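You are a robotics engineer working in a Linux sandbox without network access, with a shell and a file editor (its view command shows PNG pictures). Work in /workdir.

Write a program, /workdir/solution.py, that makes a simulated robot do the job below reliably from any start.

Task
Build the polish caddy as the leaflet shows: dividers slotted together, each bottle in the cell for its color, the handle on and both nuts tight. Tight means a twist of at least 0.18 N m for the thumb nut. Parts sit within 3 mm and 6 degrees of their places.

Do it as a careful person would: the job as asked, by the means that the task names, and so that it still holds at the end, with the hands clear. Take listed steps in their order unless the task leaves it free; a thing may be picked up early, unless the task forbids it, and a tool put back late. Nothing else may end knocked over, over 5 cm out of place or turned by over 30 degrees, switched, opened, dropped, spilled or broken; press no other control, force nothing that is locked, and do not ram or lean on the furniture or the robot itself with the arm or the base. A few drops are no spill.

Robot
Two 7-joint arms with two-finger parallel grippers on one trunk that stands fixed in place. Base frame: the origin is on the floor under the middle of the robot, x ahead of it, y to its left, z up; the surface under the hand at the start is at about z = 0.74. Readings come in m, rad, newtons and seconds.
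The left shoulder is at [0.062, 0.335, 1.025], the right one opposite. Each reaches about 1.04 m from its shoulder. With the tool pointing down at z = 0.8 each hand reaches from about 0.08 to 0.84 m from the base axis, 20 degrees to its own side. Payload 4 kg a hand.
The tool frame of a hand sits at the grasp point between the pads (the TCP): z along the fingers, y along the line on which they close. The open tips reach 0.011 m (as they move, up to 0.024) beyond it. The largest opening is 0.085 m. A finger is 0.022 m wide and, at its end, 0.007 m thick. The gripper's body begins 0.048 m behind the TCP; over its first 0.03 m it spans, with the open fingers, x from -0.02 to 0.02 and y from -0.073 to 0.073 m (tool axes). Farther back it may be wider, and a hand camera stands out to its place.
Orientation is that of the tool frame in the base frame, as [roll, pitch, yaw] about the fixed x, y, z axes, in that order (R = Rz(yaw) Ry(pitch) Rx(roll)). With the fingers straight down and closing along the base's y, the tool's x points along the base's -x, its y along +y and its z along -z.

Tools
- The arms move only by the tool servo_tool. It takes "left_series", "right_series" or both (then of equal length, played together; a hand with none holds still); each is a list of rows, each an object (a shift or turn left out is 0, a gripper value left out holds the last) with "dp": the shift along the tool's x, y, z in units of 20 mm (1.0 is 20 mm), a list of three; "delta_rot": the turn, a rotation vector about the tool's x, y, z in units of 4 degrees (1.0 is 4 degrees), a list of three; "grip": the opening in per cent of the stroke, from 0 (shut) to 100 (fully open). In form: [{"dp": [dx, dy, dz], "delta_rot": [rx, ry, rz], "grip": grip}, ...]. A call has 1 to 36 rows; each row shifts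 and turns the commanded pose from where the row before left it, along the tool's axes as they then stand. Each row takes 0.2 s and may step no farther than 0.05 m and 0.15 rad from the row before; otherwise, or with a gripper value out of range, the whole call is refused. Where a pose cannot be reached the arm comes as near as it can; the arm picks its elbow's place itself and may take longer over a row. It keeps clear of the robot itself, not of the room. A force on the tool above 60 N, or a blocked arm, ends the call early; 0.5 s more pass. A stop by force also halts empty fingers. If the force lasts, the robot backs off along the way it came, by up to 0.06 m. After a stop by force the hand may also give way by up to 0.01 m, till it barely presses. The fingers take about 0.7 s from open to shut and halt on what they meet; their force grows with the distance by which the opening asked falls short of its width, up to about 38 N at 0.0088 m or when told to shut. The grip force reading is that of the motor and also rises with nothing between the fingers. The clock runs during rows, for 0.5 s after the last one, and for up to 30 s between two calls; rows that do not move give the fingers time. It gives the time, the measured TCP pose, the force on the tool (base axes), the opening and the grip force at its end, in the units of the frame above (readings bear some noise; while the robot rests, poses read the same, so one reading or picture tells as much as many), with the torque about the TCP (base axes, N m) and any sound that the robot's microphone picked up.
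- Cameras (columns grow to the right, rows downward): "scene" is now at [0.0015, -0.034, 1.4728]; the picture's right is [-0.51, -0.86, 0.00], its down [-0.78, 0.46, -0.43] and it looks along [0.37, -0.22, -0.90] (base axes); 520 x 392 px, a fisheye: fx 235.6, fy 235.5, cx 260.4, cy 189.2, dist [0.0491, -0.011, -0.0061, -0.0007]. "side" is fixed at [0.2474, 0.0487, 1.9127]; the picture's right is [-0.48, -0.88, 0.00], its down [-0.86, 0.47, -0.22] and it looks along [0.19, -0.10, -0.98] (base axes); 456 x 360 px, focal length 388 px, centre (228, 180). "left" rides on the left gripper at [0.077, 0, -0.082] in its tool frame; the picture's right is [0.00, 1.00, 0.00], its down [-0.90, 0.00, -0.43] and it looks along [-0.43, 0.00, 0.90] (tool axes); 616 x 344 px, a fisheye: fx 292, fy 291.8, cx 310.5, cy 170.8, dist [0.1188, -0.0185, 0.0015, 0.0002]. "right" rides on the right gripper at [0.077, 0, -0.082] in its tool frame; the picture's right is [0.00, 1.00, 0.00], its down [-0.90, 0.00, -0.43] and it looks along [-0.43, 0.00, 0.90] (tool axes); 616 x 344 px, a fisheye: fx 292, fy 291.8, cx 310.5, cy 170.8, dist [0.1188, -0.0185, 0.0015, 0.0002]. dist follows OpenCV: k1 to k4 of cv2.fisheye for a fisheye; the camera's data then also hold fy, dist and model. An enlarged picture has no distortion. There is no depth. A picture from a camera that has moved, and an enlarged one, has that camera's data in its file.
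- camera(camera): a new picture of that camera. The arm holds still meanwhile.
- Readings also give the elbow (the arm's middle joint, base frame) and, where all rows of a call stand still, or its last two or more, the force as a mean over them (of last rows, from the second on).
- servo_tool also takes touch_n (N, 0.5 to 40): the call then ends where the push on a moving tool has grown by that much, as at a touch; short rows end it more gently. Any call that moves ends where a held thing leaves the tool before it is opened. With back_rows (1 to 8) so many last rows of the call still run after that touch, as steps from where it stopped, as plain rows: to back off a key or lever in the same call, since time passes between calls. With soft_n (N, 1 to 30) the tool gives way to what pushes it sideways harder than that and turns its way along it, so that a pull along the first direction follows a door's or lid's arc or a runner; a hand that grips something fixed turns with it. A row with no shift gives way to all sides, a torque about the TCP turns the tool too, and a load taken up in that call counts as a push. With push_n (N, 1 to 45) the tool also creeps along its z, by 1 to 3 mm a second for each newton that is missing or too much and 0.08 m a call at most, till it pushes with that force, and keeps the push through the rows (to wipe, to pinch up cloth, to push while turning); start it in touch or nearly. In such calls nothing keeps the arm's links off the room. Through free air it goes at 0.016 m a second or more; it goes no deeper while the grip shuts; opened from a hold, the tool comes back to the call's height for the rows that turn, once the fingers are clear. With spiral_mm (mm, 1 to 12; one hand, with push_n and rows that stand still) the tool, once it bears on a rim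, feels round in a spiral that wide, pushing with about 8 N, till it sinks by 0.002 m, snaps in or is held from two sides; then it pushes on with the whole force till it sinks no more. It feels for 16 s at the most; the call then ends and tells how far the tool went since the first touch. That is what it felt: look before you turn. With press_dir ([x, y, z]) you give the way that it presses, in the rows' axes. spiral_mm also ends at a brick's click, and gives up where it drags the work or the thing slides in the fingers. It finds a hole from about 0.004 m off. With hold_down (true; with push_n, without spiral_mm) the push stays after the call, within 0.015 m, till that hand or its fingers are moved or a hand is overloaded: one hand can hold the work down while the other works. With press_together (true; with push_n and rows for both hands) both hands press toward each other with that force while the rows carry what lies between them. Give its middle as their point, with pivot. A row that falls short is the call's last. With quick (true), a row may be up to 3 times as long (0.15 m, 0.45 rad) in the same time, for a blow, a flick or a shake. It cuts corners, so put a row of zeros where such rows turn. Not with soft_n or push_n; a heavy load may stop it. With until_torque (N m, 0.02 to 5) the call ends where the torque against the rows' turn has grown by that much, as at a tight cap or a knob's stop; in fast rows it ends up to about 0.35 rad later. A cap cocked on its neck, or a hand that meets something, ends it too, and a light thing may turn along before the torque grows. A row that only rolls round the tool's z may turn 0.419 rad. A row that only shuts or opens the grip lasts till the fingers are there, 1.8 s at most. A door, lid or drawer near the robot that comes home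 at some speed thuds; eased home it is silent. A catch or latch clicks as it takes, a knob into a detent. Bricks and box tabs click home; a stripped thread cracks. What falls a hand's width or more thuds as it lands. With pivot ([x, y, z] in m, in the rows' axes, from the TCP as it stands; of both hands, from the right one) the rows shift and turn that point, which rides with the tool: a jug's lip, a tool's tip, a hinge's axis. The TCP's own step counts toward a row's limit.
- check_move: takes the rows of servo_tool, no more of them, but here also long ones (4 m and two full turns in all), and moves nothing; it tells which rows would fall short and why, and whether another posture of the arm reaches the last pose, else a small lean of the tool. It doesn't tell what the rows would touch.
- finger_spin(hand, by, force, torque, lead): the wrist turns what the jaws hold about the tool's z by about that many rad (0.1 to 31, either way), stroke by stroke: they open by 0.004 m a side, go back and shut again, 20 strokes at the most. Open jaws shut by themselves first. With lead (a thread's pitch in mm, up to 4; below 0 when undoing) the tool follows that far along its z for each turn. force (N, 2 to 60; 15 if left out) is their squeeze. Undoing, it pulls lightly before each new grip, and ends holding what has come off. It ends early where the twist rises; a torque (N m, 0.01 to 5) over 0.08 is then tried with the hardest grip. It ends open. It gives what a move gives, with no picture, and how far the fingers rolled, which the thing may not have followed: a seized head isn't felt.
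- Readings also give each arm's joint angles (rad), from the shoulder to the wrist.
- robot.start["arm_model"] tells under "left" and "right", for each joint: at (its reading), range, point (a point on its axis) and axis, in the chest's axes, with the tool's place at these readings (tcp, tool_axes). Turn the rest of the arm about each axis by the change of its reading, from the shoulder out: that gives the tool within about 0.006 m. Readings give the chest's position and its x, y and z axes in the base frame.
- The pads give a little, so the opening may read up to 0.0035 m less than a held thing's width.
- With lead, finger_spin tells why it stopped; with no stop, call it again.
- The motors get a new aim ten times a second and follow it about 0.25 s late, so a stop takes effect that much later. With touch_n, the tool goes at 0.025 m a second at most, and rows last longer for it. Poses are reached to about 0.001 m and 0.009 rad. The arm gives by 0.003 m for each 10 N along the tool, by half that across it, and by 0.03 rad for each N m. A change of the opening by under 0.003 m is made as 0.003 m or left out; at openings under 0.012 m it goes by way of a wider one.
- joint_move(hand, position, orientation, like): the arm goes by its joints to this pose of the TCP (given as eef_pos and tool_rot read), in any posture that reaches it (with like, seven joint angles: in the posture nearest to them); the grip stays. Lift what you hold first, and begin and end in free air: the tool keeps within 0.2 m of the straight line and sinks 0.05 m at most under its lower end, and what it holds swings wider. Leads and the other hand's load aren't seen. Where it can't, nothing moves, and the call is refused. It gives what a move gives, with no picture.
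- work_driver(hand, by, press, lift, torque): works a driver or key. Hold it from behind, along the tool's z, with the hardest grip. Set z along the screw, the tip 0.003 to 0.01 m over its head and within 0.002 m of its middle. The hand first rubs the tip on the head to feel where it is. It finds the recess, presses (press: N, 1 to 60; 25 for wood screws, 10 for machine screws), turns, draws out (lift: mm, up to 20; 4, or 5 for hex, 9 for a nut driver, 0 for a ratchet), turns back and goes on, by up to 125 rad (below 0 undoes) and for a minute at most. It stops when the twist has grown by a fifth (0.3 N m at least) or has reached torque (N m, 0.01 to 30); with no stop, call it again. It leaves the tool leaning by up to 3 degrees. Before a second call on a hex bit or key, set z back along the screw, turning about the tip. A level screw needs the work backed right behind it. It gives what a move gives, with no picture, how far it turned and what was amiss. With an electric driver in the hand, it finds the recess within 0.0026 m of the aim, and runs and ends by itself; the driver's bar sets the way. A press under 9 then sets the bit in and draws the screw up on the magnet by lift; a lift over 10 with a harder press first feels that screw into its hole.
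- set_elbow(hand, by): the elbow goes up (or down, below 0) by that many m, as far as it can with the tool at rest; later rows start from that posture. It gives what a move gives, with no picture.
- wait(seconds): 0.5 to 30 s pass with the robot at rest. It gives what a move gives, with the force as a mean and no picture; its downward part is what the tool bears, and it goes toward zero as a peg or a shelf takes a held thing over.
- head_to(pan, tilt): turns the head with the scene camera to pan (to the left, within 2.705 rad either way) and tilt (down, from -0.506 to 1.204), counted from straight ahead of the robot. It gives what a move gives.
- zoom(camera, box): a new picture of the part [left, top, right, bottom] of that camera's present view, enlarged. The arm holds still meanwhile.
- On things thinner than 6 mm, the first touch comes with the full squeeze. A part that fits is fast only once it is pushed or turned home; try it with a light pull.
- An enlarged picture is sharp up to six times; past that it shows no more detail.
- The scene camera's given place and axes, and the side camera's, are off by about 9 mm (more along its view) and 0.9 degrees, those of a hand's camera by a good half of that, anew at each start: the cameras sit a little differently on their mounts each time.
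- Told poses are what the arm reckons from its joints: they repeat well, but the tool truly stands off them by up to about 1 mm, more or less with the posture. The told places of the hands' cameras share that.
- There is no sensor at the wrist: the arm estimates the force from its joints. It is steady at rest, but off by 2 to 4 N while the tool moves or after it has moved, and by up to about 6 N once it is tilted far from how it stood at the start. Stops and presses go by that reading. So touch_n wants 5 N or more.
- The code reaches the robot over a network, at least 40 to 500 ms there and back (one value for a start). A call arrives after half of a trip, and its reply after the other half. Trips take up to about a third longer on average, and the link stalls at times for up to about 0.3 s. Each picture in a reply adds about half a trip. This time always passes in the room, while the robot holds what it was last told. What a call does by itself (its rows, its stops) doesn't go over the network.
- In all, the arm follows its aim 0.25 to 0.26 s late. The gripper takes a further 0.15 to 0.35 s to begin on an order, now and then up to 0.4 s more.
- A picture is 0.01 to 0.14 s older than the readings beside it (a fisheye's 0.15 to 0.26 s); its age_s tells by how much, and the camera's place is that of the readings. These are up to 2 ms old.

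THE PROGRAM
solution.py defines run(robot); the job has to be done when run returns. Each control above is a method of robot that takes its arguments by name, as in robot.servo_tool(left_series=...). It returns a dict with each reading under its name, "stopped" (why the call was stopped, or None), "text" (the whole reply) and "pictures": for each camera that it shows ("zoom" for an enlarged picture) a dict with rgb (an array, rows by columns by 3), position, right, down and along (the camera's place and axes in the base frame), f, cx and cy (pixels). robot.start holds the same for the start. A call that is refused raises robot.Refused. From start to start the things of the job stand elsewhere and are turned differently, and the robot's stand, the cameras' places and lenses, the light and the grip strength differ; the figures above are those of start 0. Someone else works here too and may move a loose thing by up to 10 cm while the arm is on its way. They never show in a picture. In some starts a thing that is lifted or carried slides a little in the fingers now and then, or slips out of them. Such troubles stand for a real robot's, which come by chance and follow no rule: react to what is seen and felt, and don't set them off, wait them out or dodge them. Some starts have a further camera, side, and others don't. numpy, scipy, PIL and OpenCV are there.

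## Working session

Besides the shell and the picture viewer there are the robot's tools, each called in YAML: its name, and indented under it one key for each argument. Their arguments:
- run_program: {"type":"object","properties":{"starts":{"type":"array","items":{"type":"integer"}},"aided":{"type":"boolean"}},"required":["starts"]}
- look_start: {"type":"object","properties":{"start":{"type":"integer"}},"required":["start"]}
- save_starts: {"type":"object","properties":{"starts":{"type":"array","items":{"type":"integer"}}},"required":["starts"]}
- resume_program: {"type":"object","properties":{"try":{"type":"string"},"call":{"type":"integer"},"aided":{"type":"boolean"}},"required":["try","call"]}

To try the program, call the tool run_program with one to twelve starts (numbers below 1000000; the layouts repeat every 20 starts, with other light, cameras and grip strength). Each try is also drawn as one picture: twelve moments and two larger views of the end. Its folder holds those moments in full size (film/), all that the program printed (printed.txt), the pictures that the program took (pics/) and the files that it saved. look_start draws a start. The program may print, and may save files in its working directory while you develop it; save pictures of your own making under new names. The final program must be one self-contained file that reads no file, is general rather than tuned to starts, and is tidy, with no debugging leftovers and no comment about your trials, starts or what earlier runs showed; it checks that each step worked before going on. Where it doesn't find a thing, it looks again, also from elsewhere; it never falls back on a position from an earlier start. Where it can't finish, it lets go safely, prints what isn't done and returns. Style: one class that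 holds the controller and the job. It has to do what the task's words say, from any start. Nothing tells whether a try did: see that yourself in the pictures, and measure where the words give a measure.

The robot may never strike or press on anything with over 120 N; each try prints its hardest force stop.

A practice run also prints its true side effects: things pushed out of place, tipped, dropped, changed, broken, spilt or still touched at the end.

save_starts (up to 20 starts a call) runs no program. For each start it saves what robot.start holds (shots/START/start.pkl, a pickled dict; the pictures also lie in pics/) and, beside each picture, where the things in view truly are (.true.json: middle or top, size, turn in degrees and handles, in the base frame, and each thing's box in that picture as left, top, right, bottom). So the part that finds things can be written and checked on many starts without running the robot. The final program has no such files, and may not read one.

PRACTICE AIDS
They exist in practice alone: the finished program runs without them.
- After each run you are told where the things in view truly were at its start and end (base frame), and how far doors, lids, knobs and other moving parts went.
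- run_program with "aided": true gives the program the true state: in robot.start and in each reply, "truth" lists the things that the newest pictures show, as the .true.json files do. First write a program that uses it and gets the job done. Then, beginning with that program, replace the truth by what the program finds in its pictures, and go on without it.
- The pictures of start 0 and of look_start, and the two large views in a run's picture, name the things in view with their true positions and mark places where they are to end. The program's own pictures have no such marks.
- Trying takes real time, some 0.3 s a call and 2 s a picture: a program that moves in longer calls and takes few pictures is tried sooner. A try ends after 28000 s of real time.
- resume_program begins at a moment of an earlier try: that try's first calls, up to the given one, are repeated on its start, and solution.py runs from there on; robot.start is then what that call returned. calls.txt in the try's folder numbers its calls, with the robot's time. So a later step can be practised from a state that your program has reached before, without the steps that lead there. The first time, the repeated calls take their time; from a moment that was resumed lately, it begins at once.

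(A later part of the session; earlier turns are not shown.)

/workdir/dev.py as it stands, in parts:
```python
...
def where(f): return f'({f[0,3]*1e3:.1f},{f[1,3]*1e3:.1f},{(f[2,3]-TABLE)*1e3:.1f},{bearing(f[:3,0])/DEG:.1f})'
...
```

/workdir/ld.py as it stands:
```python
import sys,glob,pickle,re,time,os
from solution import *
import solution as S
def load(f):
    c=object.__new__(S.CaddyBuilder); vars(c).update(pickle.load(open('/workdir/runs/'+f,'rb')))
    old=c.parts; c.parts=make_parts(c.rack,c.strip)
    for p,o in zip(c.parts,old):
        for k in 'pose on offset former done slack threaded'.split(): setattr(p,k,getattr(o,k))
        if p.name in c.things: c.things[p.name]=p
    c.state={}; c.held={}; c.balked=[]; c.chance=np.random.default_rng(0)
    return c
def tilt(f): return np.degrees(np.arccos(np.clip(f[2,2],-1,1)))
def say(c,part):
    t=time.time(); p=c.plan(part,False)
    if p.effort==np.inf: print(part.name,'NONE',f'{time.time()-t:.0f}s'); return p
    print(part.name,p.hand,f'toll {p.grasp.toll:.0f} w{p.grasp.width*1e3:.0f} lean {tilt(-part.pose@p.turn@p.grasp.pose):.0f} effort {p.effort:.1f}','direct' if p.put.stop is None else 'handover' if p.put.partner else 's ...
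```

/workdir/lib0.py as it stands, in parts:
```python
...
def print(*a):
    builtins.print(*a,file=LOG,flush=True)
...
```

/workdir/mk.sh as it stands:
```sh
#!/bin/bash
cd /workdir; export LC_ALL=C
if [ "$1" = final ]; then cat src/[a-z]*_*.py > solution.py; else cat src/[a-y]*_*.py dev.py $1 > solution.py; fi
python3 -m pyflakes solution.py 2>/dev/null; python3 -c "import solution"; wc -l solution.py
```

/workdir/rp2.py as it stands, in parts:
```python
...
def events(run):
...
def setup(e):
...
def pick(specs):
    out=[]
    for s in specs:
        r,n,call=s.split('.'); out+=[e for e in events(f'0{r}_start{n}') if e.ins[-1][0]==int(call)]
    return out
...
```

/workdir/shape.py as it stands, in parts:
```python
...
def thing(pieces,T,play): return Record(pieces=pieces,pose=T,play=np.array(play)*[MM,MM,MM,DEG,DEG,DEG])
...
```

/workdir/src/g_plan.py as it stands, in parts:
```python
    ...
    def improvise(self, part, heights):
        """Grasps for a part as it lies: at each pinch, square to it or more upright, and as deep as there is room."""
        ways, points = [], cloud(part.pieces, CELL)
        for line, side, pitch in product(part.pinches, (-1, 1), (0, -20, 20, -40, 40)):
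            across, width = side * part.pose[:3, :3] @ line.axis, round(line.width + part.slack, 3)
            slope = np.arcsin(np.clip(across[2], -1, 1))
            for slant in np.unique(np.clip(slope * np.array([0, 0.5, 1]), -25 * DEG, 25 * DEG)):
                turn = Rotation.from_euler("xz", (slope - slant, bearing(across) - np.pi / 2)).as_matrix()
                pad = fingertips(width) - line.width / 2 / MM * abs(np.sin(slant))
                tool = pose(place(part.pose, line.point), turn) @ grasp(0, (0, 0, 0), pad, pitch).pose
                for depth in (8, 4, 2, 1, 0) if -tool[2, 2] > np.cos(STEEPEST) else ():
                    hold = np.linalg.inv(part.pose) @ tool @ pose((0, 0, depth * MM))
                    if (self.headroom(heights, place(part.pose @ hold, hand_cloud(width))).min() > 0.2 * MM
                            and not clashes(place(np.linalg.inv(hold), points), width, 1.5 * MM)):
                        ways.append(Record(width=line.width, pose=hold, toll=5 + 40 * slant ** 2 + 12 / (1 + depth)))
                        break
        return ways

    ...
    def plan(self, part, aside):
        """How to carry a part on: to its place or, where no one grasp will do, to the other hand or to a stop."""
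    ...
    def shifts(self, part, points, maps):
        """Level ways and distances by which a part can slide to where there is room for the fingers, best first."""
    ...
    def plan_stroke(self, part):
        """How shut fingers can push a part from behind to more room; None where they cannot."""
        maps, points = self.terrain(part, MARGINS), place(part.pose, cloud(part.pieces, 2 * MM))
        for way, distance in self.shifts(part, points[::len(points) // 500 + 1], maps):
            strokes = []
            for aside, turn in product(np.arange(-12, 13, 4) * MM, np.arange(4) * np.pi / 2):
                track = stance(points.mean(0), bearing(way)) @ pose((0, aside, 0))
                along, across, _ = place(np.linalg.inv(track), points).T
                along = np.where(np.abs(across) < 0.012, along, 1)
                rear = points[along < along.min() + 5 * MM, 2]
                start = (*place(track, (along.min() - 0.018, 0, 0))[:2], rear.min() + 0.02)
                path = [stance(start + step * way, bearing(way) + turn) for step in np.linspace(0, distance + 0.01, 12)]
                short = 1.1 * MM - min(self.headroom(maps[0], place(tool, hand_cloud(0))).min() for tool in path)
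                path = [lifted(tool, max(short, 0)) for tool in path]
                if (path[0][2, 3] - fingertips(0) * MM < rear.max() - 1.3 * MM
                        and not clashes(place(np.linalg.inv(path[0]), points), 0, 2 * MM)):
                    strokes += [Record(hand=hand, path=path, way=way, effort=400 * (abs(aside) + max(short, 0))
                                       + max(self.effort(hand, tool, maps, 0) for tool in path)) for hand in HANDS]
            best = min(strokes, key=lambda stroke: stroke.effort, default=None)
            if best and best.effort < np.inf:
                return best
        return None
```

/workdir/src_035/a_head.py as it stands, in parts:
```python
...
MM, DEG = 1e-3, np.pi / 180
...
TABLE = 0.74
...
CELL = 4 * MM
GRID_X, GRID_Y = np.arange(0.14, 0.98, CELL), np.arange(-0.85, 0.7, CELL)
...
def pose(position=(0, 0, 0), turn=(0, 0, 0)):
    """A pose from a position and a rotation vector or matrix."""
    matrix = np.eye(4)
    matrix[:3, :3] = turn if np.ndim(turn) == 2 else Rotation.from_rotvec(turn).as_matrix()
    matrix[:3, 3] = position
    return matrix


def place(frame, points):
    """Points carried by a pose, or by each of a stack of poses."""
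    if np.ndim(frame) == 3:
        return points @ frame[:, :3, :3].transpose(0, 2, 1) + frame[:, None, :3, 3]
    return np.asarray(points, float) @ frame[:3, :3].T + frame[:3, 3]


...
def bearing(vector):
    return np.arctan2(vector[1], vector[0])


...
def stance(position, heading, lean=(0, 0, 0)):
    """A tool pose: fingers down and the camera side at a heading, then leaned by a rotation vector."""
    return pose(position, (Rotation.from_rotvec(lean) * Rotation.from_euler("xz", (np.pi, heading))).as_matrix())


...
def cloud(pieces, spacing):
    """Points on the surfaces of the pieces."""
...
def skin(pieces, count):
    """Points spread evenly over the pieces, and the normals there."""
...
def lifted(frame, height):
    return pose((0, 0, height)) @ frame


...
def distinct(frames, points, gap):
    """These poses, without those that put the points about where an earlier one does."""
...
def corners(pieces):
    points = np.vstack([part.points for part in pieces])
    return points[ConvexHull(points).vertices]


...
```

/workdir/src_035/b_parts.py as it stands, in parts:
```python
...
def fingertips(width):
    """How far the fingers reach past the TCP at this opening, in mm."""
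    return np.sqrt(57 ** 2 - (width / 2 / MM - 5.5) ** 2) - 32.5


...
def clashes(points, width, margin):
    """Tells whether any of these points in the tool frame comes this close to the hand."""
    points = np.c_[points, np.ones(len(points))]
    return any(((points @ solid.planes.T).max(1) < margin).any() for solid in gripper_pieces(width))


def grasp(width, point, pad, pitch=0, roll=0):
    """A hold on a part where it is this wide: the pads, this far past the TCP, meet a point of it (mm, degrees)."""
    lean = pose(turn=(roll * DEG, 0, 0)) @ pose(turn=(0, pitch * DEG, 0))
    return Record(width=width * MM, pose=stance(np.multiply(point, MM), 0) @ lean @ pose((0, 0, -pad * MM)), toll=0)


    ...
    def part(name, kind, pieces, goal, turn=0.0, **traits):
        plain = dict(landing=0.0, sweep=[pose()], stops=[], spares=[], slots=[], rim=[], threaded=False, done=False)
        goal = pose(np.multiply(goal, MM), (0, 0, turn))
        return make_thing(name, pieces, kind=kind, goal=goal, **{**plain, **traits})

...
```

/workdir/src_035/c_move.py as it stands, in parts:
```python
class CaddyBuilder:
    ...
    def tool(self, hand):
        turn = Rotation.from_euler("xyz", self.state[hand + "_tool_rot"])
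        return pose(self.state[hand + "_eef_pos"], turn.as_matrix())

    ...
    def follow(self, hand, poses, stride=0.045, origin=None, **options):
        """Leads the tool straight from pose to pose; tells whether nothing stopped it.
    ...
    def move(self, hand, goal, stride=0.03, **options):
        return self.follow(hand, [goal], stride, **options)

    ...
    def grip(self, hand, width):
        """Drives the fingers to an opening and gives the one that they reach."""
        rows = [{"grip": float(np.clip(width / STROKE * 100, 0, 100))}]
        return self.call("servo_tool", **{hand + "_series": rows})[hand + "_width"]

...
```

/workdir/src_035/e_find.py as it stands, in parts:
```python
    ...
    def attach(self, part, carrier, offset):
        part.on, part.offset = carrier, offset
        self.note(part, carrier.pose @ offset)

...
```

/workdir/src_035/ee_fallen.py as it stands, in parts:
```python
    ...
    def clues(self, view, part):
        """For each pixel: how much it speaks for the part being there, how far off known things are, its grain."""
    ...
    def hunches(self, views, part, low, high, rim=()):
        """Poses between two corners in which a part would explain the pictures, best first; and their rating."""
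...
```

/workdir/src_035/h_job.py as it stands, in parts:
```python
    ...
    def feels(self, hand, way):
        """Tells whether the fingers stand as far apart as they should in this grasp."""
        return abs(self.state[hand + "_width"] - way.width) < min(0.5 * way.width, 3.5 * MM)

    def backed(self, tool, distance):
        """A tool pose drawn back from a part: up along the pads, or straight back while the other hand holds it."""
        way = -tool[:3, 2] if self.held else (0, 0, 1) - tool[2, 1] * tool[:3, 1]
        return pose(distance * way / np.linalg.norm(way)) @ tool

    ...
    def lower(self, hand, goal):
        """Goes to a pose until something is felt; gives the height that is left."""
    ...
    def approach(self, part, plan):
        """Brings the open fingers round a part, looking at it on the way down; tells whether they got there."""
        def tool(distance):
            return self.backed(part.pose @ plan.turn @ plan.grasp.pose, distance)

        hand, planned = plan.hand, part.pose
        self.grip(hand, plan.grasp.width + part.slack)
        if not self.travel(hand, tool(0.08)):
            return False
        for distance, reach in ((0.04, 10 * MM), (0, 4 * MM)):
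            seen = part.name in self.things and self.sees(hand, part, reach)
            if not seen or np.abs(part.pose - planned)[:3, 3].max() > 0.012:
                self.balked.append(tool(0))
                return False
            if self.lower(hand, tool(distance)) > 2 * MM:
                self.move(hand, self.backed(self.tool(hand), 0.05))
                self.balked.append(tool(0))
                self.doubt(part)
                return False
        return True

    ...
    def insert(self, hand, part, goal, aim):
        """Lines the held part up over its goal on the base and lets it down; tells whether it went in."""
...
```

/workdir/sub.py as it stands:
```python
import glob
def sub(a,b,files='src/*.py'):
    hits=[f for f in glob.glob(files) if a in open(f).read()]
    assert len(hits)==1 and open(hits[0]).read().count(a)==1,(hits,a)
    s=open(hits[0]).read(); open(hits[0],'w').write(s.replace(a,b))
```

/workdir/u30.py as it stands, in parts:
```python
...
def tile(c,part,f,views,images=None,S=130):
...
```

```bash
cd /workdir && cat rp2.py; cat rp1.py | head -40; grep -nE "inspect|rummage" runs/034_start55/log.txt | tail -26 | cut -c1-150
```

```text
# replay of rummage events of unaided runs; scenery from the next saved state
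from rp import *
from multiprocessing import Pool
def events(run):
    out=[]; first={}; ins=[]; st=sorted(int(re.findall(r'\d+',f)[-1]) for f in glob.glob(f'runs/{run}/state_*.pkl'))
    for l in open(f'runs/{run}/log.txt'):
        if m:=re.match(r'PLAN #(\d+) t\d+ (.*?) at',l): first.setdefault(m[2],int(m[1]))
        if m:=re.match(r'\s+\[(\d+)\] #(\d+) inspect .*match (\S+) merit (\S+)',l): ins.append((int(m[2]),int(m[1]),float(m[3]),float(m[4])))
        if m:=re.match(r'  rummage (.*?) (True|False) \((.*?)\) tilt (\d+)',l):
            nxt=[s for s in st if s>=ins[-1][0]] or st[-1:]
            if m[1] in first: out.append(Record(run=run,name=m[1],ok=m[2]=='True',at=np.array(m[3].split(','),float),tilt=int(m[4]),before=first[m[1]],ins=ins,state=nxt[0]))
            ins=[]
    return out
def setup(e):
    c=Replay(e.run,0); S=pickle.load(open(f'runs/{e.run}/state_{e.state}.pkl','rb'))
    for t in [c.base,c.rack,c.strip]+c.parts:
        if t.name in S['things']: t.pose=S['things'][t.name].pose
    for p,o in zip(c.parts,S['parts']):
        p.former=o.former; p.offset=o.offset; p.on=o.on and {'base':c.base,'rack':c.rack}.get(o.on.name,c.strip)
    part=next(p for p in c.parts if p.name==e.name); c.forget(part); c.before=c.group(e.before,OVER)
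    c.near=[c.group(i[0],NEAR) for i in e.ins]; c.over=c.group(e.ins[0][0]-3,OVER)
    def look(name,middle,margin):
        def off(V): return sum(np.abs(c.pixels(v,middle)[0]/len(v.rgb)-.5).max() for v in V)
        return next(v for v in min(c.near,key=off) if v.name==name)
    c.look=look; return c,part
def one(e):
    c,part=setup(e); t=time.time(); seen=[]; ins=c.inspect; c.inspect=lambda *a: (seen.append(ins(*a)),seen[-1])[1]
    ok=c.rummage(c.over,part); b=max(seen,key=lambda b:b.merit); f=b.pose; mid=place(f,corners(part.pieces).mean(0))
    print(f'{e.run[1:3]}.{e.run[9:]} #{e.ins[-1][0]} {e.name[:5]} was {e.ok} {e.at} t{e.tilt} {max(i[2] for i in e.ins):.2f} | {ok} {(f[:3,3]*1e3-(0,0,740)).round()} t{np.degrees(np.arccos(f[2,2])):.0f}',' '.join(f'{b.match:.2f}/{b.merit:.2f}' for b in seen),f'{time.time()-t:.0f}s',flush=True)
    ims=[]
    for n in NEAR:
        v=c.look(n,mid,0); im=np.ascontiguousarray(v.rgb[:,:,::-1])
        for p in part.pieces: cv2.polylines(im,[np.round(cv2.convexHull(np.float32(c.pixels(v,place(f,p.points))[0]))).astype(np.int32)],True,(0,255,0),1,cv2.LINE_AA)
        ims.append(cv2.resize(im,(300,300),interpolation=cv2.INTER_AREA))
    cv2.imwrite(f'/tmp/rp_{e.run[9:]}_{e.ins[-1][0]}.jpg',np.hstack(ims))
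def pick(specs):
    out=[]
    for s in specs:
        r,n,call=s.split('.'); out+=[e for e in events(f'0{r}_start{n}') if e.ins[-1][0]==int(call)]
    return out
if __name__=='__main__':
    with Pool(2) as p: p.map(one,pick(sys.argv[1:]),1)
from rp import *
from multiprocessing import Pool
def num(s): return np.array(s.split(','),float)
def events(run):
    out=[]; done=[]; truth=None; first={}; ins=[]; seen=set()
    for l in open(f'runs/{run}/log.txt'):
        if l.startswith('GAVEUP'): break
        if m:=re.match(r'PLAN #(\d+) t\d+ (.*?) at',l):
            if m[2] not in first: first[m[2]]=int(m[1]); truth=None
            cur=m[2]
        if l.startswith('  sits True'): done.append(cur)
        if m:=re.match(r'\s+TRUTH \d+ (\w+) divider \[(.*?)\] (\S+) (\S+)',l):
            if m[1]==cur.split()[0]: truth=(num(m[2]),float(m[3]),float(m[4]))
        if m:=re.match(r'\s+\[\d+\] #(\d+) inspect \((.*?)\) ->',l): ins.append((int(m[1]),num(m[2])))
        if m:=re.match(r'  rummage (.*?) (True|False)',l):
            if 'divider' in m[1] and truth is not None and m[1] in first and (m[1],tuple(truth[0])) not in seen:
                seen.add((m[1],tuple(truth[0]))); out.append(Record(run=run,name=m[1],done=list(done),truth=truth,before=first[m[1]],ins=ins))
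            ins=[]
    return out
def setup(e):
    c=Replay(e.run,0)
    for p in c.parts:
        if p.name in e.done: c.attach(p,c.base,p.goal)
    part=next(p for p in c.parts if p.name==e.name); c.forget(part); c.before=c.group(e.before,OVER)
    c.near=[c.group(call,NEAR) for call,_ in e.ins]; c.over=c.group(e.ins[0][0]-3,OVER)
    def look(name,middle,margin):
        def off(V): return sum(np.abs(c.pixels(v,middle)[0]/len(v.rgb)-.5).max() for v in V)
        return next(v for v in min(c.near,key=off) if v.name==name)
    c.look=look; return c,part
def judge(e,part,f):
    return np.linalg.norm(place(f,(0,0,0.019))-e.truth[0])/MM, np.degrees(np.arccos(np.clip(f[2,2],-1,1)))-e.truth[2], wrap(bearing(f[:3,0])/DEG-e.truth[1],180)
def one(e):
    c,part=setup(e); t=time.time(); seen=[]; ins=c.inspect; c.inspect=lambda *a: (seen.append(ins(*a)),seen[-1])[1]
    ok=c.rummage(c.over,part); b=max(seen,key=lambda b:b.merit); err=judge(e,part,b.pose)
    print(f'{e.run[1:3]}.{e.run[9:]} #{e.ins[0][0]} {e.name[:5]} tilt {e.truth[2]:.0f} z{(e.truth[0][2]-TABLE)*1e3:.0f} {ok} err {err[0]:.0f} {err[1]:.0f} {err[2]:.0f}',' '.join(f'{b.match:.2f}/{b.merit:.2f}' for b in seen),f'{time.time()-t:.0f}s',flush=True)
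    return ok and err[0]<4.5
ALL=[e for r in sorted(glob.glob('runs/02[789]_start*')) for e in events(os.path.basename(r))]
if __name__=='__main__':
    with Pool(2) as p: R=p.map(one,[ALL[int(i)] for i in sys.argv[1:]] or ALL,1)
    print(sum(R),len(R),[i for i,r in enumerate(R) if not r])
205:  [72] #542 inspect (555.9,-116.4,8.0,90.5) -> (525.6,-122.8,63.6,-75.3) tilt 95 match 0.14 merit 0.17
206:  rummage handle False (559.9,-103.0,99.5,90.6) tilt 8 on None 220s
207:  [73] #550 inspect (485.6,-923.6,54.8,6.4) -> (155.2,-1048.4,132.1,80.2) tilt 57 match 0.00 merit 0.00
208:  [74] #553 inspect (510.4,-147.2,101.2,11.1) -> (732.6,-124.5,139.1,118.1) tilt 140 match 0.18 merit 0.21
209:  [75] #556 inspect (555.9,-116.4,8.0,90.5) -> (521.4,-136.4,77.4,-71.1) tilt 97 match 0.10 merit 0.13
210:  rummage handle False (559.9,-103.0,99.5,90.6) tilt 8 on None 170s
211:  [76] #564 inspect (897.6,-28.2,80.9,4.9) -> (693.2,-266.5,1.3,93.6) tilt 64 match 0.17 merit 0.08
212:  [77] #567 inspect (711.0,34.9,58.9,-155.7) -> (511.8,-116.4,33.2,100.2) tilt 76 match 0.22 merit 0.23
213:  [78] #570 inspect (555.9,-116.4,8.0,90.5) -> (778.9,-164.5,128.2,161.7) tilt 106 match 0.05 merit 0.07
214:  rummage handle False (559.9,-103.0,99.5,90.6) tilt 8 on None 180s
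216:  [79] #578 inspect (402.2,-8.1,57.0,82.4) -> (716.8,24.4,21.6,-172.8) tilt 92 match 0.10 merit 0.03
217:  [80] #581 inspect (459.7,36.9,43.0,-89.3) -> (715.0,35.7,22.1,-168.7) tilt 96 match 0.12 merit 0.04
218:  [81] #584 inspect (555.9,-116.4,8.0,90.5) -> (519.8,-129.2,73.2,-71.8) tilt 96 match 0.12 merit 0.16
219:  rummage handle False (559.9,-103.0,99.5,90.6) tilt 8 on None 167s
220:  [82] #592 inspect (411.1,326.9,58.9,75.1) -> (727.4,131.7,146.3,-23.8) tilt 30 match 0.04 merit -0.00
221:  [83] #595 inspect (369.3,129.5,155.6,77.8) -> (626.5,-34.9,113.9,126.7) tilt 61 match 0.18 merit 0.18
222:  [84] #598 inspect (555.9,-116.4,8.0,90.5) -> (560.3,-110.6,18.0,91.2) tilt 6 match 0.11 merit 0.10
223:  rummage handle False (559.9,-103.0,99.5,90.6) tilt 8 on None 139s
224:  [85] #606 inspect (391.2,145.4,145.0,-124.0) -> (717.2,20.3,12.3,-174.9) tilt 92 match 0.16 merit 0.12
225:  [86] #609 inspect (581.0,-106.0,49.3,89.5) -> (740.6,-123.4,133.4,112.8) tilt 131 match 0.16 merit 0.21
226:  [87] #612 inspect (555.9,-116.4,8.0,90.5) -> (557.7,-110.3,20.0,91.8) tilt 95 match 0.84 merit 1.04
227:  rummage handle True (557.4,-110.3,10.9,91.8) tilt 90 on None 129s
263:  [100] #716 inspect (301.6,-72.5,2.0,-85.3) -> (303.4,-68.2,0.5,15.0) tilt 2 match 0.90 merit 1.37
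264:  [101] #719 inspect (244.1,-69.5,10.3,-113.3) -> (303.1,-68.1,0.2,-128.7) tilt 2 match 0.93 merit 1.43
265:  [102] #722 inspect (304.3,-73.6,-0.0,-11.2) -> (303.4,-68.2,0.5,-153.3) tilt 2 match 0.91 merit 1.41
266:  rummage nut 1 True (303.3,-68.3,0.0,134.6) tilt 0 on None 150s
```

```bash
cd /workdir && cat > hb.py <<'EOF'
# hit rate of the first, table-wide guess for events with a known answer
from rp2 import *
EV='34.52.527 34.54.641 34.54.666 34.55.542 34.55.570 34.55.612 34.56.595 34.56.625 34.59.830 34.60.569 34.53.1130 34.57.1299'.split()
def go(spec):
    e=pick([spec])[0]; c,part=setup(e); T=pickle.load(open(f'runs/{e.run}/state_{e.state}.pkl','rb'))['parts'][15].pose
    ok=[x for x in events(e.run) if x.name==e.name and x.ok and x.ins[-1][0]>=e.ins[-1][0]][0]
    hull=corners(part.pieces); out=[]; t=time.time()
    R=Rotation.from_euler('xz',(ok.tilt,ok.at[3]),degrees=True).as_matrix(); R2=Rotation.from_euler('xz',(-ok.tilt,ok.at[3]),degrees=True).as_matrix()
    truths=[place(pose(ok.at[:3]*MM+(0,0,TABLE),r),hull) for r in (R,R2)]
    box=lambda p:np.r_[p.min(0),p.max(0)]
    for rep in range(2):
        fr,rate=c.hunches(c.over,part,(GRID_X[0],GRID_Y[0],TABLE),(GRID_X[-1],GRID_Y[-1],TABLE+0.1))
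        G=distinct(fr,hull.mean(0,keepdims=True),0.04)[:3]
        out.append([f'{min(np.abs(box(place(g,hull))-box(p)).max() for p in truths)*1e3:.0f}({rate(g[None])[0]:.2f})' for g in G])
    print(spec,f't{ok.tilt}',out,f'{time.time()-t:.0f}s',flush=True)
if __name__=='__main__':
    with Pool(2) as p: p.map(go,sys.argv[1:] or EV,1)
EOF
cat rp.py | head -40; OMP_NUM_THREADS=1 timeout 550 python3 hb.py
```

```text
# replay of rummage events from a run's saved pictures
from gb import *
import json
from PIL import Image
class Replay(CaddyBuilder):
    def __init__(self,run,call):
        self.run=run; d=f'runs/{run}/'
        fs=sorted(glob.glob(d+'pics/*_zoom.json'),key=lambda f:int(f.split('/')[-1].split('_')[0]))
        Z=[int(l.split()[0]) for l in open(d+'calls.txt') if 'zoom' in l]; self.pics=dict(zip(Z,fs))
        st=sorted(glob.glob(d+'state_*.pkl'),key=lambda f:int(re.findall(r'\d+',f)[-1])); S=pickle.load(open(st[0],'rb'))
        self.base=make_thing("base", base_pieces(), spins(30,np.pi)); self.rack=make_thing("rack", rack_pieces(),spins(30,np.pi,-np.pi)); self.strip=make_thing("handle's stand", strip_pieces(),spins(45,np.pi)); self.leaflet=make_thing('leaflet',leaflet_pieces(),[])
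        self.parts=make_parts(self.rack,self.strip); self.chance=np.random.default_rng(0); self.held={}; self.balked=[]; self.things={}
        self.shoulders,self.senses,self.mounts,self.lenses=S['shoulders'],S['senses'],S['mounts'],S['lenses']; self.bounds=S.get('bounds',np.array([[0,0,-1.]]))
        for t in [self.base,self.rack,self.strip,self.leaflet]+self.parts: t.pose=t.former=S['things'][t.name].pose; self.things[t.name]=t
        self.nominal={h:pose((0.077,0,-0.082),Rotation.from_matrix(np.c_[[0,1,0],[-0.9,0,-0.43],[-0.43,0,0.9]]).as_matrix()) for h in HANDS}
    def view(self,call,name):
        j=json.load(open(self.pics[call])); told=camera_pose(j)
        return Record(name=name,rgb=np.array(Image.open(self.pics[call][:-4]+'png').convert('RGB')),f=j['f'],centre=np.array([j['cx'],j['cy']]),blur=max(1.0,j['f']/self.lenses[name]['f']/6),
            pose=told@self.mounts[name] if name=='scene' else told@np.linalg.inv(self.nominal[name])@self.mounts[name],told=told,play=play((3,3,7),0.3),weight=1,mount=None,tints=None,arms=[])
    def group(self,last,names):
        calls=[c for c in self.pics if c<=last][-len(names):]; V=[self.view(c,n) for c,n in zip(calls,names)]
        arms=[Record(pose=v.told@np.linalg.inv(self.nominal[v.name]),pieces=gripper_pieces(0.085)) for v in V if v.name!='scene']
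        for v in V: v.arms=arms
        return V
    def upto(self,name):
        for p in self.parts:
            if p.name==name: self.forget(p); return p
            self.attach(p,self.base,p.goal)
OVER=['scene']*3+['left','right']; NEAR=['left','right','scene']
34.54.641 t90 [['11(0.15)', '156(0.01)', '106(0.00)'], ['12(0.15)', '98(0.00)', '151(-0.01)']] 21s
34.52.527 t22 [['73(0.08)', '41(0.07)', '144(-0.01)'], ['8(0.08)', '75(0.07)', '112(-0.02)']] 23s
34.54.666 t90 [['52(0.04)', '159(0.00)', '158(-0.02)'], ['194(-0.02)', '252(-0.03)', '228(-0.05)']] 22s
34.55.542 t90 [['233(-0.01)', '282(-0.03)', '477(-0.04)'], ['9(0.09)', '90(-0.01)', '219(-0.04)']] 21s
34.55.570 t90 [['632(0.08)', '378(0.07)', '383(0.06)'], ['616(0.12)', '651(0.11)', '626(0.08)']] 22s
34.55.612 t90 [['707(0.13)', '651(0.09)', '654(0.08)'], ['640(0.11)', '617(0.06)', '603(0.06)']] 22s
34.56.625 t90 [['116(0.06)', '126(0.03)', '139(0.02)'], ['21(0.12)', '169(0.02)', '156(-0.01)']] 21s
34.56.595 t90 [['15(0.25)', '97(0.03)', '162(0.01)'], ['1(0.33)', '164(0.04)', '179(0.00)']] 22s
34.60.569 t5 [['161(0.06)', '90(0.02)', '56(0.01)'], ['85(0.02)', '72(0.01)', '94(0.00)']] 22s
34.59.830 t108 [['33(0.12)', '42(0.01)', '223(0.00)'], ['15(0.16)', '137(-0.01)', '133(-0.03)']] 23s
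34.53.1130 t90 [['108(0.09)', '119(0.07)', '160(0.06)'], ['143(0.08)', '157(0.07)', '138(0.06)']] 20s
34.57.1299 t90 [['120(0.10)', '119(0.08)', '126(0.06)'], ['94(0.07)', '122(0.06)', '253(0.06)']] 20s
```

```bash
cd /workdir && cat > /tmp/p.py <<'EOF'
import sys; sys.path.insert(0,'/workdir')
from sub import sub
sub('''        clues, (points, normals) = [(view, self.clues(view, part)) for view in views], skin(part.pieces, 160)
''','''        def seeds():
            """Poses that touch likely spots; most lie about level and turned about as the part was."""
            angles = chance.standard_cauchy((count, 3)) * (8, 4, 20) * DEG + (0, 0, bearing(part.former[:3, 0]))
            angles[:, 0] += chance.integers(4, size=count) * np.pi / 2
            turns = Rotation.from_euler("xyz", angles)
            return poses(chance.choice(likely, count) - turns.apply(chance.choice(points, count)), turns)

        def nudges(step):
            turns = Rotation.from_rotvec(chance.normal(0, step / size, (count, 3)))
            return poses(middle - turns.apply(middle) + chance.normal(0, step / 2, (count, 3)), turns)

        clues, (points, normals) = [(view, self.clues(view, part)) for view in views], skin(part.pieces, 160)
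''')
sub('''        frames = np.array([pose(spot, turn) @ pose(-point) for spot, turn, point in zip(
            chance.choice(scatter.reshape(-1, 3), count, p=odds / odds.sum()),
            Rotation.random(count, chance).as_matrix(), chance.choice(points, count))])
        best, nudges = rate(frames, rim), np.tile(np.eye(4), (count, 1, 1))
        size = np.linalg.norm(points - middle, axis=1).max()
        for step in np.geomspace(12 * MM, MM, 200):
            nudges[:, :3, :3] = Rotation.from_rotvec(chance.normal(0, step / size, (count, 3))).as_matrix()
            nudges[:, :3, 3] = middle - nudges[:, :3, :3] @ middle + chance.normal(0, step / 2, (count, 3))
            ratings = rate(frames @ nudges, rim)
            frames, best = np.where((ratings > best)[:, None, None], frames @ nudges, frames), np.maximum(ratings, best)
''','''        likely = chance.choice(scatter.reshape(-1, 3), 10 * count, p=odds / odds.sum())
        frames, best, size = seeds(), -np.inf, np.linalg.norm(points - middle, axis=1).max()
        for step in [None] * 50 + list(np.geomspace(12 * MM, MM, 200)):
            trials = frames @ nudges(step) if step else seeds()
            ratings = rate(trials, rim)
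            frames, best = np.where((ratings > best)[:, None, None], trials, frames), np.maximum(ratings, best)
''')
sub('''def place(frame, points):''','''def poses(positions, turns):
    """A stack of poses from positions and as many rotations."""
    stack = np.tile(np.eye(4), (len(positions), 1, 1))
    stack[:, :3, :3], stack[:, :3, 3] = turns.as_matrix(), positions
    return stack


def place(frame, points):''')
sub('''def follow(self, hand, poses, stride''','''def follow(self, hand, goals, stride''')
sub('''        for goal in poses:
''','''        for goal in goals:
''')
sub('''        poses = np.array([thing.pose for thing in things])[edge.owner]
        return np.einsum("nij,nj->ni", poses[:, :3, :3], edge.points) + poses[:, :3, 3]''','''        frames = np.array([thing.pose for thing in things])[edge.owner]
        return np.einsum("nij,nj->ni", frames[:, :3, :3], edge.points) + frames[:, :3, 3]''')
EOF
python3 /tmp/p.py && ./mk.sh final && sed -i 's/ 34.55.570 34.55.612//' hb.py && OMP_NUM_THREADS=1 timeout 550 python3 hb.py
```

```text
1680 solution.py
34.52.527 t22 [['2(0.28)', '75(0.10)', '69(0.03)'], ['2(0.28)', '57(0.10)', '99(0.09)']] 22s
34.54.641 t90 [['7(0.26)', '59(0.06)', '101(0.04)'], ['7(0.26)', '100(0.04)', '82(0.04)']] 22s
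34.54.666 t90 [['7(0.24)', '56(0.03)', '103(0.00)'], ['7(0.24)', '84(0.02)', '159(0.01)']] 21s
34.55.542 t90 [['8(0.09)', '120(0.09)', '103(0.06)'], ['8(0.09)', '125(0.09)', '236(0.02)']] 21s
34.56.595 t90 [['2(0.33)', '99(0.08)', '169(0.04)'], ['1(0.33)', '146(0.04)', '165(0.03)']] 21s
34.56.625 t90 [['1(0.32)', '168(0.04)', '139(0.02)'], ['2(0.32)', '98(0.04)', '166(0.04)']] 21s
34.59.830 t108 [['4(0.19)', '40(0.03)', '37(0.03)'], ['4(0.19)', '38(0.03)', '39(0.03)']] 21s
34.60.569 t5 [['15(0.24)', '28(0.06)', '39(0.04)'], ['16(0.24)', '47(0.05)', '37(0.04)']] 22s
34.53.1130 t90 [['137(0.08)', '113(0.07)', '132(0.06)'], ['133(0.10)', '116(0.10)', '185(0.07)']] 20s
34.57.1299 t90 [['6(0.16)', '115(0.10)', '158(0.08)'], ['6(0.16)', '174(0.08)', '109(0.08)']] 21s
```

```bash
cd /workdir && cat > /tmp/p.py <<'EOF'
import sys; sys.path.insert(0,'/workdir')
from sub import sub
sub('''        for way, distance in self.shifts(part, points[::len(points) // 500 + 1], maps):
            strokes = []
''','''        leans = np.array([(0, 0, 0), (0, 25, 0), (25, 0, 0), (-25, 0, 0)]) * DEG  # upright, ahead, to the sides
        for (way, distance), lean in product(self.shifts(part, points[::len(points) // 500 + 1], maps), leans):
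            strokes, lean = [], place(pose(turn=(0, 0, bearing(way))), lean)
''')
sub('''                along = np.where(np.abs(across) < 0.012, along, 1)
                rear = points[along < along.min() + 5 * MM, 2]
                start = (*place(track, (along.min() - 0.018, 0, 0))[:2], rear.min() + 0.02)
                path = [stance(start + step * way, bearing(way) + turn) for step in np.linspace(0, distance + 0.01, 12)]
''','''                along = np.where(np.abs(across) < 0.012, along, 1)
                tip = (*place(track, (along.min(), 0, 0))[:2], points[along < along.min() + 5 * MM, 2].min() - 4 * MM)
                touch = stance(tip, bearing(way) + turn, lean) @ pose((0, 0, -fingertips(0) * MM))
                path = [pose(step * way) @ touch for step in np.linspace(-0.018, distance - 0.008, 12)]
''')
sub('''                path = [lifted(tool, max(short, 0)) for tool in path]
                if (path[0][2, 3] - fingertips(0) * MM < rear.max() - 1.3 * MM
''','''                touch, *path = (lifted(tool, max(short, 0)) for tool in [touch] + path)
                if (clashes(place(np.linalg.inv(lifted(touch, 1.3 * MM)), points), 0, 0)
''')
sub('''        ways, points = [], cloud(part.pieces, CELL)
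''','''        ways, points, depths = [], cloud(part.pieces, CELL), (8, 4, 2) + (1, 0) * (part.kind == "divider")
''')
sub('''for depth in (8, 4, 2, 1, 0) if''','''for depth in depths if''')
sub('''                        ways.append(Record(width=line.width, pose=hold, toll=5 + 40 * slant ** 2 + 12 / (1 + depth)))
''','''                        toll = 5 + 40 * slant ** 2 + 12 / (1 + depth)
                        ways.append(Record(width=line.width, pose=hold, toll=toll, press=1.2 * MM * (depth < 3)))
''')
sub('''    return Record(width=width * MM, pose=stance(np.multiply(point, MM), 0) @ lean @ pose((0, 0, -pad * MM)), toll=0)
''','''    hold = stance(np.multiply(point, MM), 0) @ lean @ pose((0, 0, -pad * MM))
    return Record(width=width * MM, pose=hold, toll=0, press=0)
''')
sub('''((0.04, 10 * MM), (0, 4 * MM)):''','''((0.04, 10 * MM), (-plan.grasp.press, 4 * MM)):''')
sub('''if self.lower(hand, tool(distance)) > 2 * MM:''','''if self.lower(hand, tool(distance)) > 2 * MM + plan.grasp.press:''')
EOF
python3 /tmp/p.py && ./mk.sh final && OMP_NUM_THREADS=1 python3 -c "
from ld import *
for n in (84,209):
    c=load(f'034_start61/state_{n}.pkl'); part=c.parts[0]; R=np.linalg.inv(c.rack.pose); t=time.time()
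    st=c.plan_stroke(part); print(st.hand,(R[:3,:3]@st.way).round(2),(R@st.path[0])[:3,3]*1e3,(R@st.path[-1])[:3,3]*1e3,st.effort,tilt(-st.path[0]),time.time()-t)
for f in ('034_start56/state_595.pkl','034_start54/state_641.pkl','034_start53/state_1130.pkl','034_start57/state_1299.pkl','034_start55/state_612.pkl','034_start59/state_830.pkl'):
    c=load(f); part=c.parts[15]; say(c,part); print('   grip at',place(part.pose,(0,0,.125)).round(3), 'base',c.base.pose[:2,3].round(3))
    for b in c.parts[:15]: c.attach(b,c.base,b.goal)
    say(c,part)
"
```

```text
1683 solution.py
left [-1.    0.02  0.  ] [107.61076971  81.80717361  30.48575204] [42.62548033 83.18998386 30.48575204] 10.617195817514963 24.99999999999999 0.6281344890594482
left [-1.    0.01  0.  ] [156.41741762  71.25380955  31.5422977 ] [51.42201041 72.23588081 31.5422977 ] 11.127147023090089 25.000000000000018 1.0611639022827148
handle NONE 1s
   grip at [ 0.822 -0.058  0.751] base [ 0.504 -0.129]
handle NONE 1s
handle NONE 1s
   grip at [ 0.424 -0.04   0.751] base [ 0.364 -0.031]
handle NONE 1s
handle NONE 1s
   grip at [ 0.806 -0.011  0.751] base [ 0.551 -0.028]
handle NONE 1s
handle NONE 1s
   grip at [ 0.465 -0.128  0.751] base [ 0.404 -0.104]
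handle NONE 1s
handle right toll 6 w18 lean 0 effort 38.7 handover 5s
   grip at [ 0.682 -0.106  0.751] base [ 0.422 -0.164]
handle right toll 6 w18 lean 0 effort 38.7 handover 5s
handle left toll 6 w18 lean 3 effort 39.4 handover 21s
   grip at [ 0.382 -0.123  0.752] base [ 0.525 -0.142]
handle left toll 6 w18 lean 3 effort 39.4 handover 21s
```

```bash
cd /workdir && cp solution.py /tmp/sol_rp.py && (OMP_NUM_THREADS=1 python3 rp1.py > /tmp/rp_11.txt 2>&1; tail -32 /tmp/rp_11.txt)
```

```text
Still running in the background as job /tmp/bash_jobs.1000/9c3fd5d85c92 (pid 32348).
```

```bash
cd /workdir && cat > /tmp/p.py <<'EOF'
import sys; sys.path.insert(0,'/workdir')
from sub import sub
sub('''        ways, points, depths = [], cloud(part.pieces, CELL), (8, 4, 2) + (1, 0) * (part.kind == "divider")
''','''        ways, points = [], cloud(part.pieces, CELL)
''')
sub('''for depth in depths if''','''for depth in (8, 4, 2, 1, 0) if''')
sub('''                        toll = 5 + 40 * slant ** 2 + 12 / (1 + depth)
                        ways.append(Record(width=line.width, pose=hold, toll=toll, press=1.2 * MM * (depth < 3)))
''','''                        toll, press = 5 + 40 * slant ** 2 + 12 / (1 + depth), max(3 - depth, 0) * 0.9 * MM
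                        ways.append(Record(width=line.width, pose=hold, toll=toll, press=press))
''')
sub('''((0.04, 10 * MM), (-plan.grasp.press, 4 * MM)):''','''((0.04, 10 * MM), (0, 4 * MM)):''')
sub('''if self.lower(hand, tool(distance)) > 2 * MM + plan.grasp.press:''','''if self.lower(hand, tool(distance)) > 2 * MM:''')
sub('''            return False
        self.grip(hand, 0)
        if not self.feels(hand, plan.grasp):''','''            return False
        if plan.grasp.press:  # for a shallow pinch the fingertips slide over what the part lies on
            self.move(hand, self.backed(self.tool(hand), -plan.grasp.press))
        self.grip(hand, 0)
        if not self.feels(hand, plan.grasp):''')
EOF
python3 /tmp/p.py; for s in 57 58 60; do echo == $s; awk '/^PLAN.*nut 1/{f=1} f' runs/034_start$s/log.txt | grep -E "^PLAN|INJECT|GAVEUP|DONE|LOST|rummage|SHOVE|pick F|locate (nut|base)|confirm.*False|TRAVEL" | cut -c1-170 | head -14; done; echo; awk '/^PLAN #282/{f=1} f' runs/034_start57/log.txt | grep -E "^PLAN|INJECT|GAVEUP|DONE|LOST|rummage|SHOVE|pick|locate|confirm.*False|TRAVEL" | cut -c1-170 | head -50
```

```text
== 57
PLAN #1575 t3652 nut 1 at (411.6,185.6,-0.0,7.1) right g0/1 w26 lean 15 effort 4.1 
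INJECT nut 1 base (372.3,-262.7,100.9,88.5)
  #1593 LOST nut 1 (371.1,-263.6,140.0,88.6)
  rummage nut 1 False (371.1,-263.6,140.0,88.6) tilt 40 on None 45s
  locate nut 1 False 
  rummage nut 1 False (371.1,-263.6,140.0,88.6) tilt 40 on None 45s
  locate nut 1 False 
  rummage nut 1 False (371.1,-263.6,140.0,88.6) tilt 40 on None 43s
  locate nut 1 False 
  rummage nut 1 False (371.1,-263.6,140.0,88.6) tilt 40 on None 46s
  locate nut 1 False 
  rummage nut 1 False (371.1,-263.6,140.0,88.6) tilt 40 on None 45s
  locate nut 1 False 
  rummage nut 1 False (371.1,-263.6,140.0,88.6) tilt 40 on None 45s
== 58
PLAN #1185 t2200 nut 1 at (360.0,226.3,-0.0,-4.6) left g0/1 w26 lean 15 effort 3.8 
INJECT nut 1 base (529.3,12.0,100.4,-88.9)
  #1203 LOST nut 1 (528.9,12.1,140.4,-89.0)
  [173] #1212 confirm handle's stand False 0.16/239 moved [0. 0. 0.]
  rummage nut 1 True (497.2,3.7,29.7,-2.0) tilt 179 on base 89s
PLAN #1221 t2308 nut 1 at (497.2,3.7,29.7,-2.0) left g3/1 w26 lean 45 effort 49.0 stop (620.0,344.0,13.3,61.1) tilt 90 19s
  [180] #1248 confirm handle's stand False 0.17/241 moved [0. 0. 0.]
  rummage nut 1 True (624.5,338.0,4.6,42.7) tilt 40 on None 67s
PLAN #1254 t2403 nut 1 at (624.5,338.0,4.6,42.7) left g0/1 w26 lean 25 effort 4.6 
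  [184] #1259 confirm nut 1 False 0.18/145 moved [ 0.  0. -0.]
  [186] #1265 confirm nut 1 False 0.18/145 moved [-0. -0. -0.]
  #1272 pick False 0.0256
  [188] #1281 confirm handle's stand False 0.17/242 moved [0. 0. 0.]
  rummage nut 1 True (614.0,337.3,13.3,134.5) tilt 90 on None 64s
== 60
PLAN #612 t1290 nut 1 at (421.6,183.0,0.0,-8.3) right g0/1 w26 lean 15 effort 5.8 
INJECT nut 1 base (380.1,54.3,97.1,72.4)
  #631 LOST nut 1 (379.6,53.3,104.2,72.4)
  rummage nut 1 True (422.7,30.0,9.2,-95.1) tilt 66 on None 165s
PLAN #649 t1347 nut 1 at (422.7,30.0,9.2,-95.1) NONE
  #649 SHOVE
  [89] #665 confirm base False 0.44/1462 moved [ 0. -0.  0.]
  locate base False 
  locate base False 
  locate base False 
  locate base False 
  locate base True (363.0,-84.4,-0.0,89.2) tilt 0
  rummage nut 1 True (430.8,18.8,16.0,14.3) tilt 180 on None 134s
PLAN #691 t1490 nut 1 at (430.8,18.8,16.0,14.3) left g7/1 w26 lean 45 effort 49.2 stop (684.0,-8.0,13.3,-90.0) tilt 90 33s

PLAN #282 t640 short divider 1 at (535.1,183.2,25.3,-84.8) left gimpro22/18 w38 lean 0 effort 78.7 handover (443.4,20.0,266.2,176.6) tilt 57 1s
  #293 pick False 0.0301
  [42] #302 confirm rack False 0.33/314 moved [ 0.  0. -0.]
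  locate rack True (543.3,250.6,-0.0,-83.8) tilt 0
  rummage short divider 1 True (561.3,194.4,17.2,98.9) tilt 81 on rack 123s
PLAN #311 t721 short divider 1 at (561.3,194.4,17.2,98.9) NONE
  #311 SHOVE
  rummage short divider 1 True (598.2,199.3,17.6,-82.7) tilt 90 on rack 173s
PLAN #336 t802 short divider 1 at (598.2,199.3,17.6,-82.7) NONE
  #336 SHOVE
  rummage short divider 1 True (563.0,194.9,14.3,-82.2) tilt 80 on rack 182s
PLAN #361 t887 short divider 1 at (563.0,194.9,14.3,-82.2) NONE
  #361 SHOVE
  rummage short divider 1 True (563.8,189.0,9.4,96.4) tilt 0 on rack 200s
PLAN #386 t971 short divider 1 at (563.8,189.0,9.4,96.4) left g13/18 w3 lean 0 effort 4.6 
  #396 pick True 0.0029
  TRAVEL left True [ 0.19  3.27 -0.48  0.35 -0.19  0.4 ] [-49.  20.  -4.  78. -26. 102. -56.]
PLAN #590 t1214 short divider 1 at (409.6,451.5,360.7,99.7) left g13/18 w3 lean 44 effort 3.2 
PLAN #766 t1370 short divider 1 at (405.2,451.3,362.4,100.8) left g13/18 w3 lean 46 effort 205.8 stop (718.5,320.6,40.8,100.8) tilt 46 1s
  rummage short divider 1 True (760.7,316.6,1.5,103.7) tilt 90 on None 134s
PLAN #790 t1394 short divider 1 at (760.7,316.6,1.5,103.7) left gimpro11/18 w38 lean 0 effort 46.6 handover (461.0,14.6,260.7,180.0) tilt 45 4s
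  #801 pick True 0.0381
  #821 pick True 0.0029
PLAN #828 t1501 short divider 1 at (409.8,-477.2,352.2,-102.1) right g13/18 w3 lean 30 effort 3.2 
DONE short divider 1
PLAN #872 t1548 short divider 2 at (539.5,308.7,8.0,-83.6) left g13/18 w3 lean 0 effort 4.7 
  #882 pick True 0.0029
INJECT short divider 2 base (394.9,-95.9,92.9,-5.4)
  #888 LOST short divider 2 (395.4,-95.5,133.3,-5.4)
  rummage short divider 2 False (395.4,-95.5,133.3,-5.4) tilt 20 on None 134s
  rummage short divider 2 True (512.2,289.6,1.5,-83.8) tilt 42 on rack 113s
PLAN #919 t1651 short divider 2 at (512.2,289.6,1.5,-83.8) NONE
  #919 SHOVE
  rummage short divider 2 False (512.2,289.6,1.5,-83.8) tilt 42 on None 114s
  rummage short divider 2 True (541.3,287.4,24.7,-83.9) tilt 118 on rack 89s
PLAN #958 t1770 short divider 2 at (541.3,287.4,24.7,-83.9) NONE
  #958 SHOVE
  rummage short divider 2 True (535.7,300.8,22.7,-83.9) tilt 106 on rack 126s
PLAN #983 t1827 short divider 2 at (535.7,300.8,22.7,-83.9) NONE
  #983 SHOVE
  rummage short divider 2 True (500.1,286.4,16.2,96.5) tilt 83 on rack 122s
PLAN #1008 t1906 short divider 2 at (500.1,286.4,16.2,96.5) NONE
  #1008 SHOVE
  rummage short divider 2 True (565.9,282.2,3.3,96.2) tilt 62 on rack 114s
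PLAN #1033 t1988 short divider 2 at (565.9,282.2,3.3,96.2) NONE
  #1033 SHOVE
  rummage short divider 2 True (564.0,312.5,2.4,-83.6) tilt 63 on rack 115s
PLAN #1058 t2063 short divider 2 at (564.0,312.5,2.4,-83.6) NONE
  #1058 SHOVE
  rummage short divider 2 True (537.4,287.1,21.8,-83.8) tilt 93 on rack 131s
```

```bash
cd /workdir && cat /tmp/rp_11.txt; ls /tmp/bash_jobs.1000/9c3fd5d85c92; pgrep -af rp1 | head -3; grep -n "press" src/*.py | cut -c1-160
```

```text
27.0 #134 short tilt 90 z1 True err 1 1 -0 0.88/2.06 28s
27.0 #249 short tilt 71 z15 True err 4 -0 1 0.83/1.13 0.81/0.54 0.63/0.56 72s
27.1 #218 short tilt 30 z64 True err 1 1 0 0.76/1.28 34s
27.1 #129 short tilt 1 z19 True err 1 -0 0 0.72/1.03 0.89/0.78 0.72/1.04 0.88/0.78 90s
27.2 #75 long  tilt 7 z45 True err 1 -0 0 0.85/1.32 34s
27.2 #163 short tilt 90 z1 True err 1 0 0 0.91/1.92 28s
27.2 #271 short tilt 108 z28 True err 3 0 -0 0.87/1.59 34s
27.4 #101 long  tilt 0 z27 True err 5 14 0 0.77/1.20 0.74/1.08 0.80/1.27 102s
27.4 #73 long  tilt 0 z27 True err 2 7 -0 0.89/0.99 0.81/1.12 0.70/0.78 0.79/1.08 133s
27.4 #184 short tilt 90 z1 True err 1 0 -0 0.91/1.75 31s
27.4 #213 short tilt 90 z1 True err 2 4 0 0.84/1.81 32s
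27.5 #130 short tilt 90 z2 True err 1 -0 -0 0.87/1.99 32s
27.5 #165 short tilt 90 z1 True err 2 -1 -0 0.83/1.95 31s
27.4 #351 short tilt 112 z19 True err 74 -72 -10 0.82/0.74 0.86/0.78 0.92/0.83 0.73/0.64 99s
28.10 #77 long  tilt 90 z1 True err 1 0 0 0.92/1.75 36s
27.6 #155 short tilt 90 z-739 True err 864 -49 -1 0.67/0.67 0.82/0.80 0.07/0.03 0.83/0.81 103s
28.10 #117 long  tilt 90 z1 True err 0 -0 0 0.89/1.93 38s
28.10 #233 short tilt 108 z16 True err 1 0 0 0.82/1.37 34s
28.10 #257 short tilt 108 z15 True err 2 -1 -2 0.81/1.54 34s
28.10 #313 short tilt 90 z1 True err 1 0 0 0.84/1.95 30s
28.10 #428 short tilt 27 z61 True err 1 1 0 0.89/1.34 36s
28.10 #570 short tilt 106 z14 True err 1 -1 -0 0.87/1.66 34s
28.11 #78 long  tilt 90 z1 True err 1 -3 -0 0.87/1.69 35s
28.13 #78 long  tilt 90 z19 True err 3 -4 -0 0.80/1.26 37s
28.11 #194 short tilt 90 z19 True err 2 4 -1 0.85/1.21 0.52/0.56 59s
28.4 #78 long  tilt 91 z29 True err 1 -4 0 0.71/1.67 40s
28.4 #207 short tilt 70 z15 True err 1 1 1 0.72/0.65 0.88/1.17 57s
28.6 #78 long  tilt 90 z28 True err 2 2 -0 0.80/1.82 39s
28.6 #107 long  tilt 90 z28 True err 1 0 -0 0.83/1.76 39s
28.7 #78 long  tilt 90 z39 True err 1 2 -1 0.76/1.68 40s
28.7 #210 short tilt 64 z17 True err 1 -1 0 0.86/1.49 32s
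28.7 #350 short tilt 90 z24 True err 1 -0 -1 0.76/1.67 32s
28.7 #412 short tilt 90 z25 True err 1 -0 -1 0.74/1.62 31s
28.7 #234 short tilt 71 z15 True err 2 0 -1 0.93/0.66 0.89/1.19 0.63/0.65 0.71/0.63 90s
28.7 #438 short tilt 90 z1 True err 1 1 -0 0.90/1.96 33s
28.7 #554 short tilt 70 z16 True err 2 -0 -1 0.88/1.48 32s
28.8 #78 long  tilt 76 z15 True err 1 -0 -0 0.86/1.60 36s
28.7 #578 short tilt 78 z17 True err 2 -4 -1 0.67/0.69 0.83/1.25 53s
pid
stderr
stdout
waiter
src/b_parts.py:101:    return Record(width=width * MM, pose=hold, toll=0, press=0)
src/g_plan.py:41:                        toll, press = 5 + 40 * slant ** 2 + 12 / (1 + depth), max(3 - depth, 0) * 0.9 * MM
src/g_plan.py:42:                        ways.append(Record(width=line.width, pose=hold, toll=toll, press=press))
src/h_job.py:80:        if plan.grasp.press:  # for a shallow pinch the fingertips slide over what the part lies on
src/h_job.py:81:            self.move(hand, self.backed(self.tool(hand), -plan.grasp.press))
```

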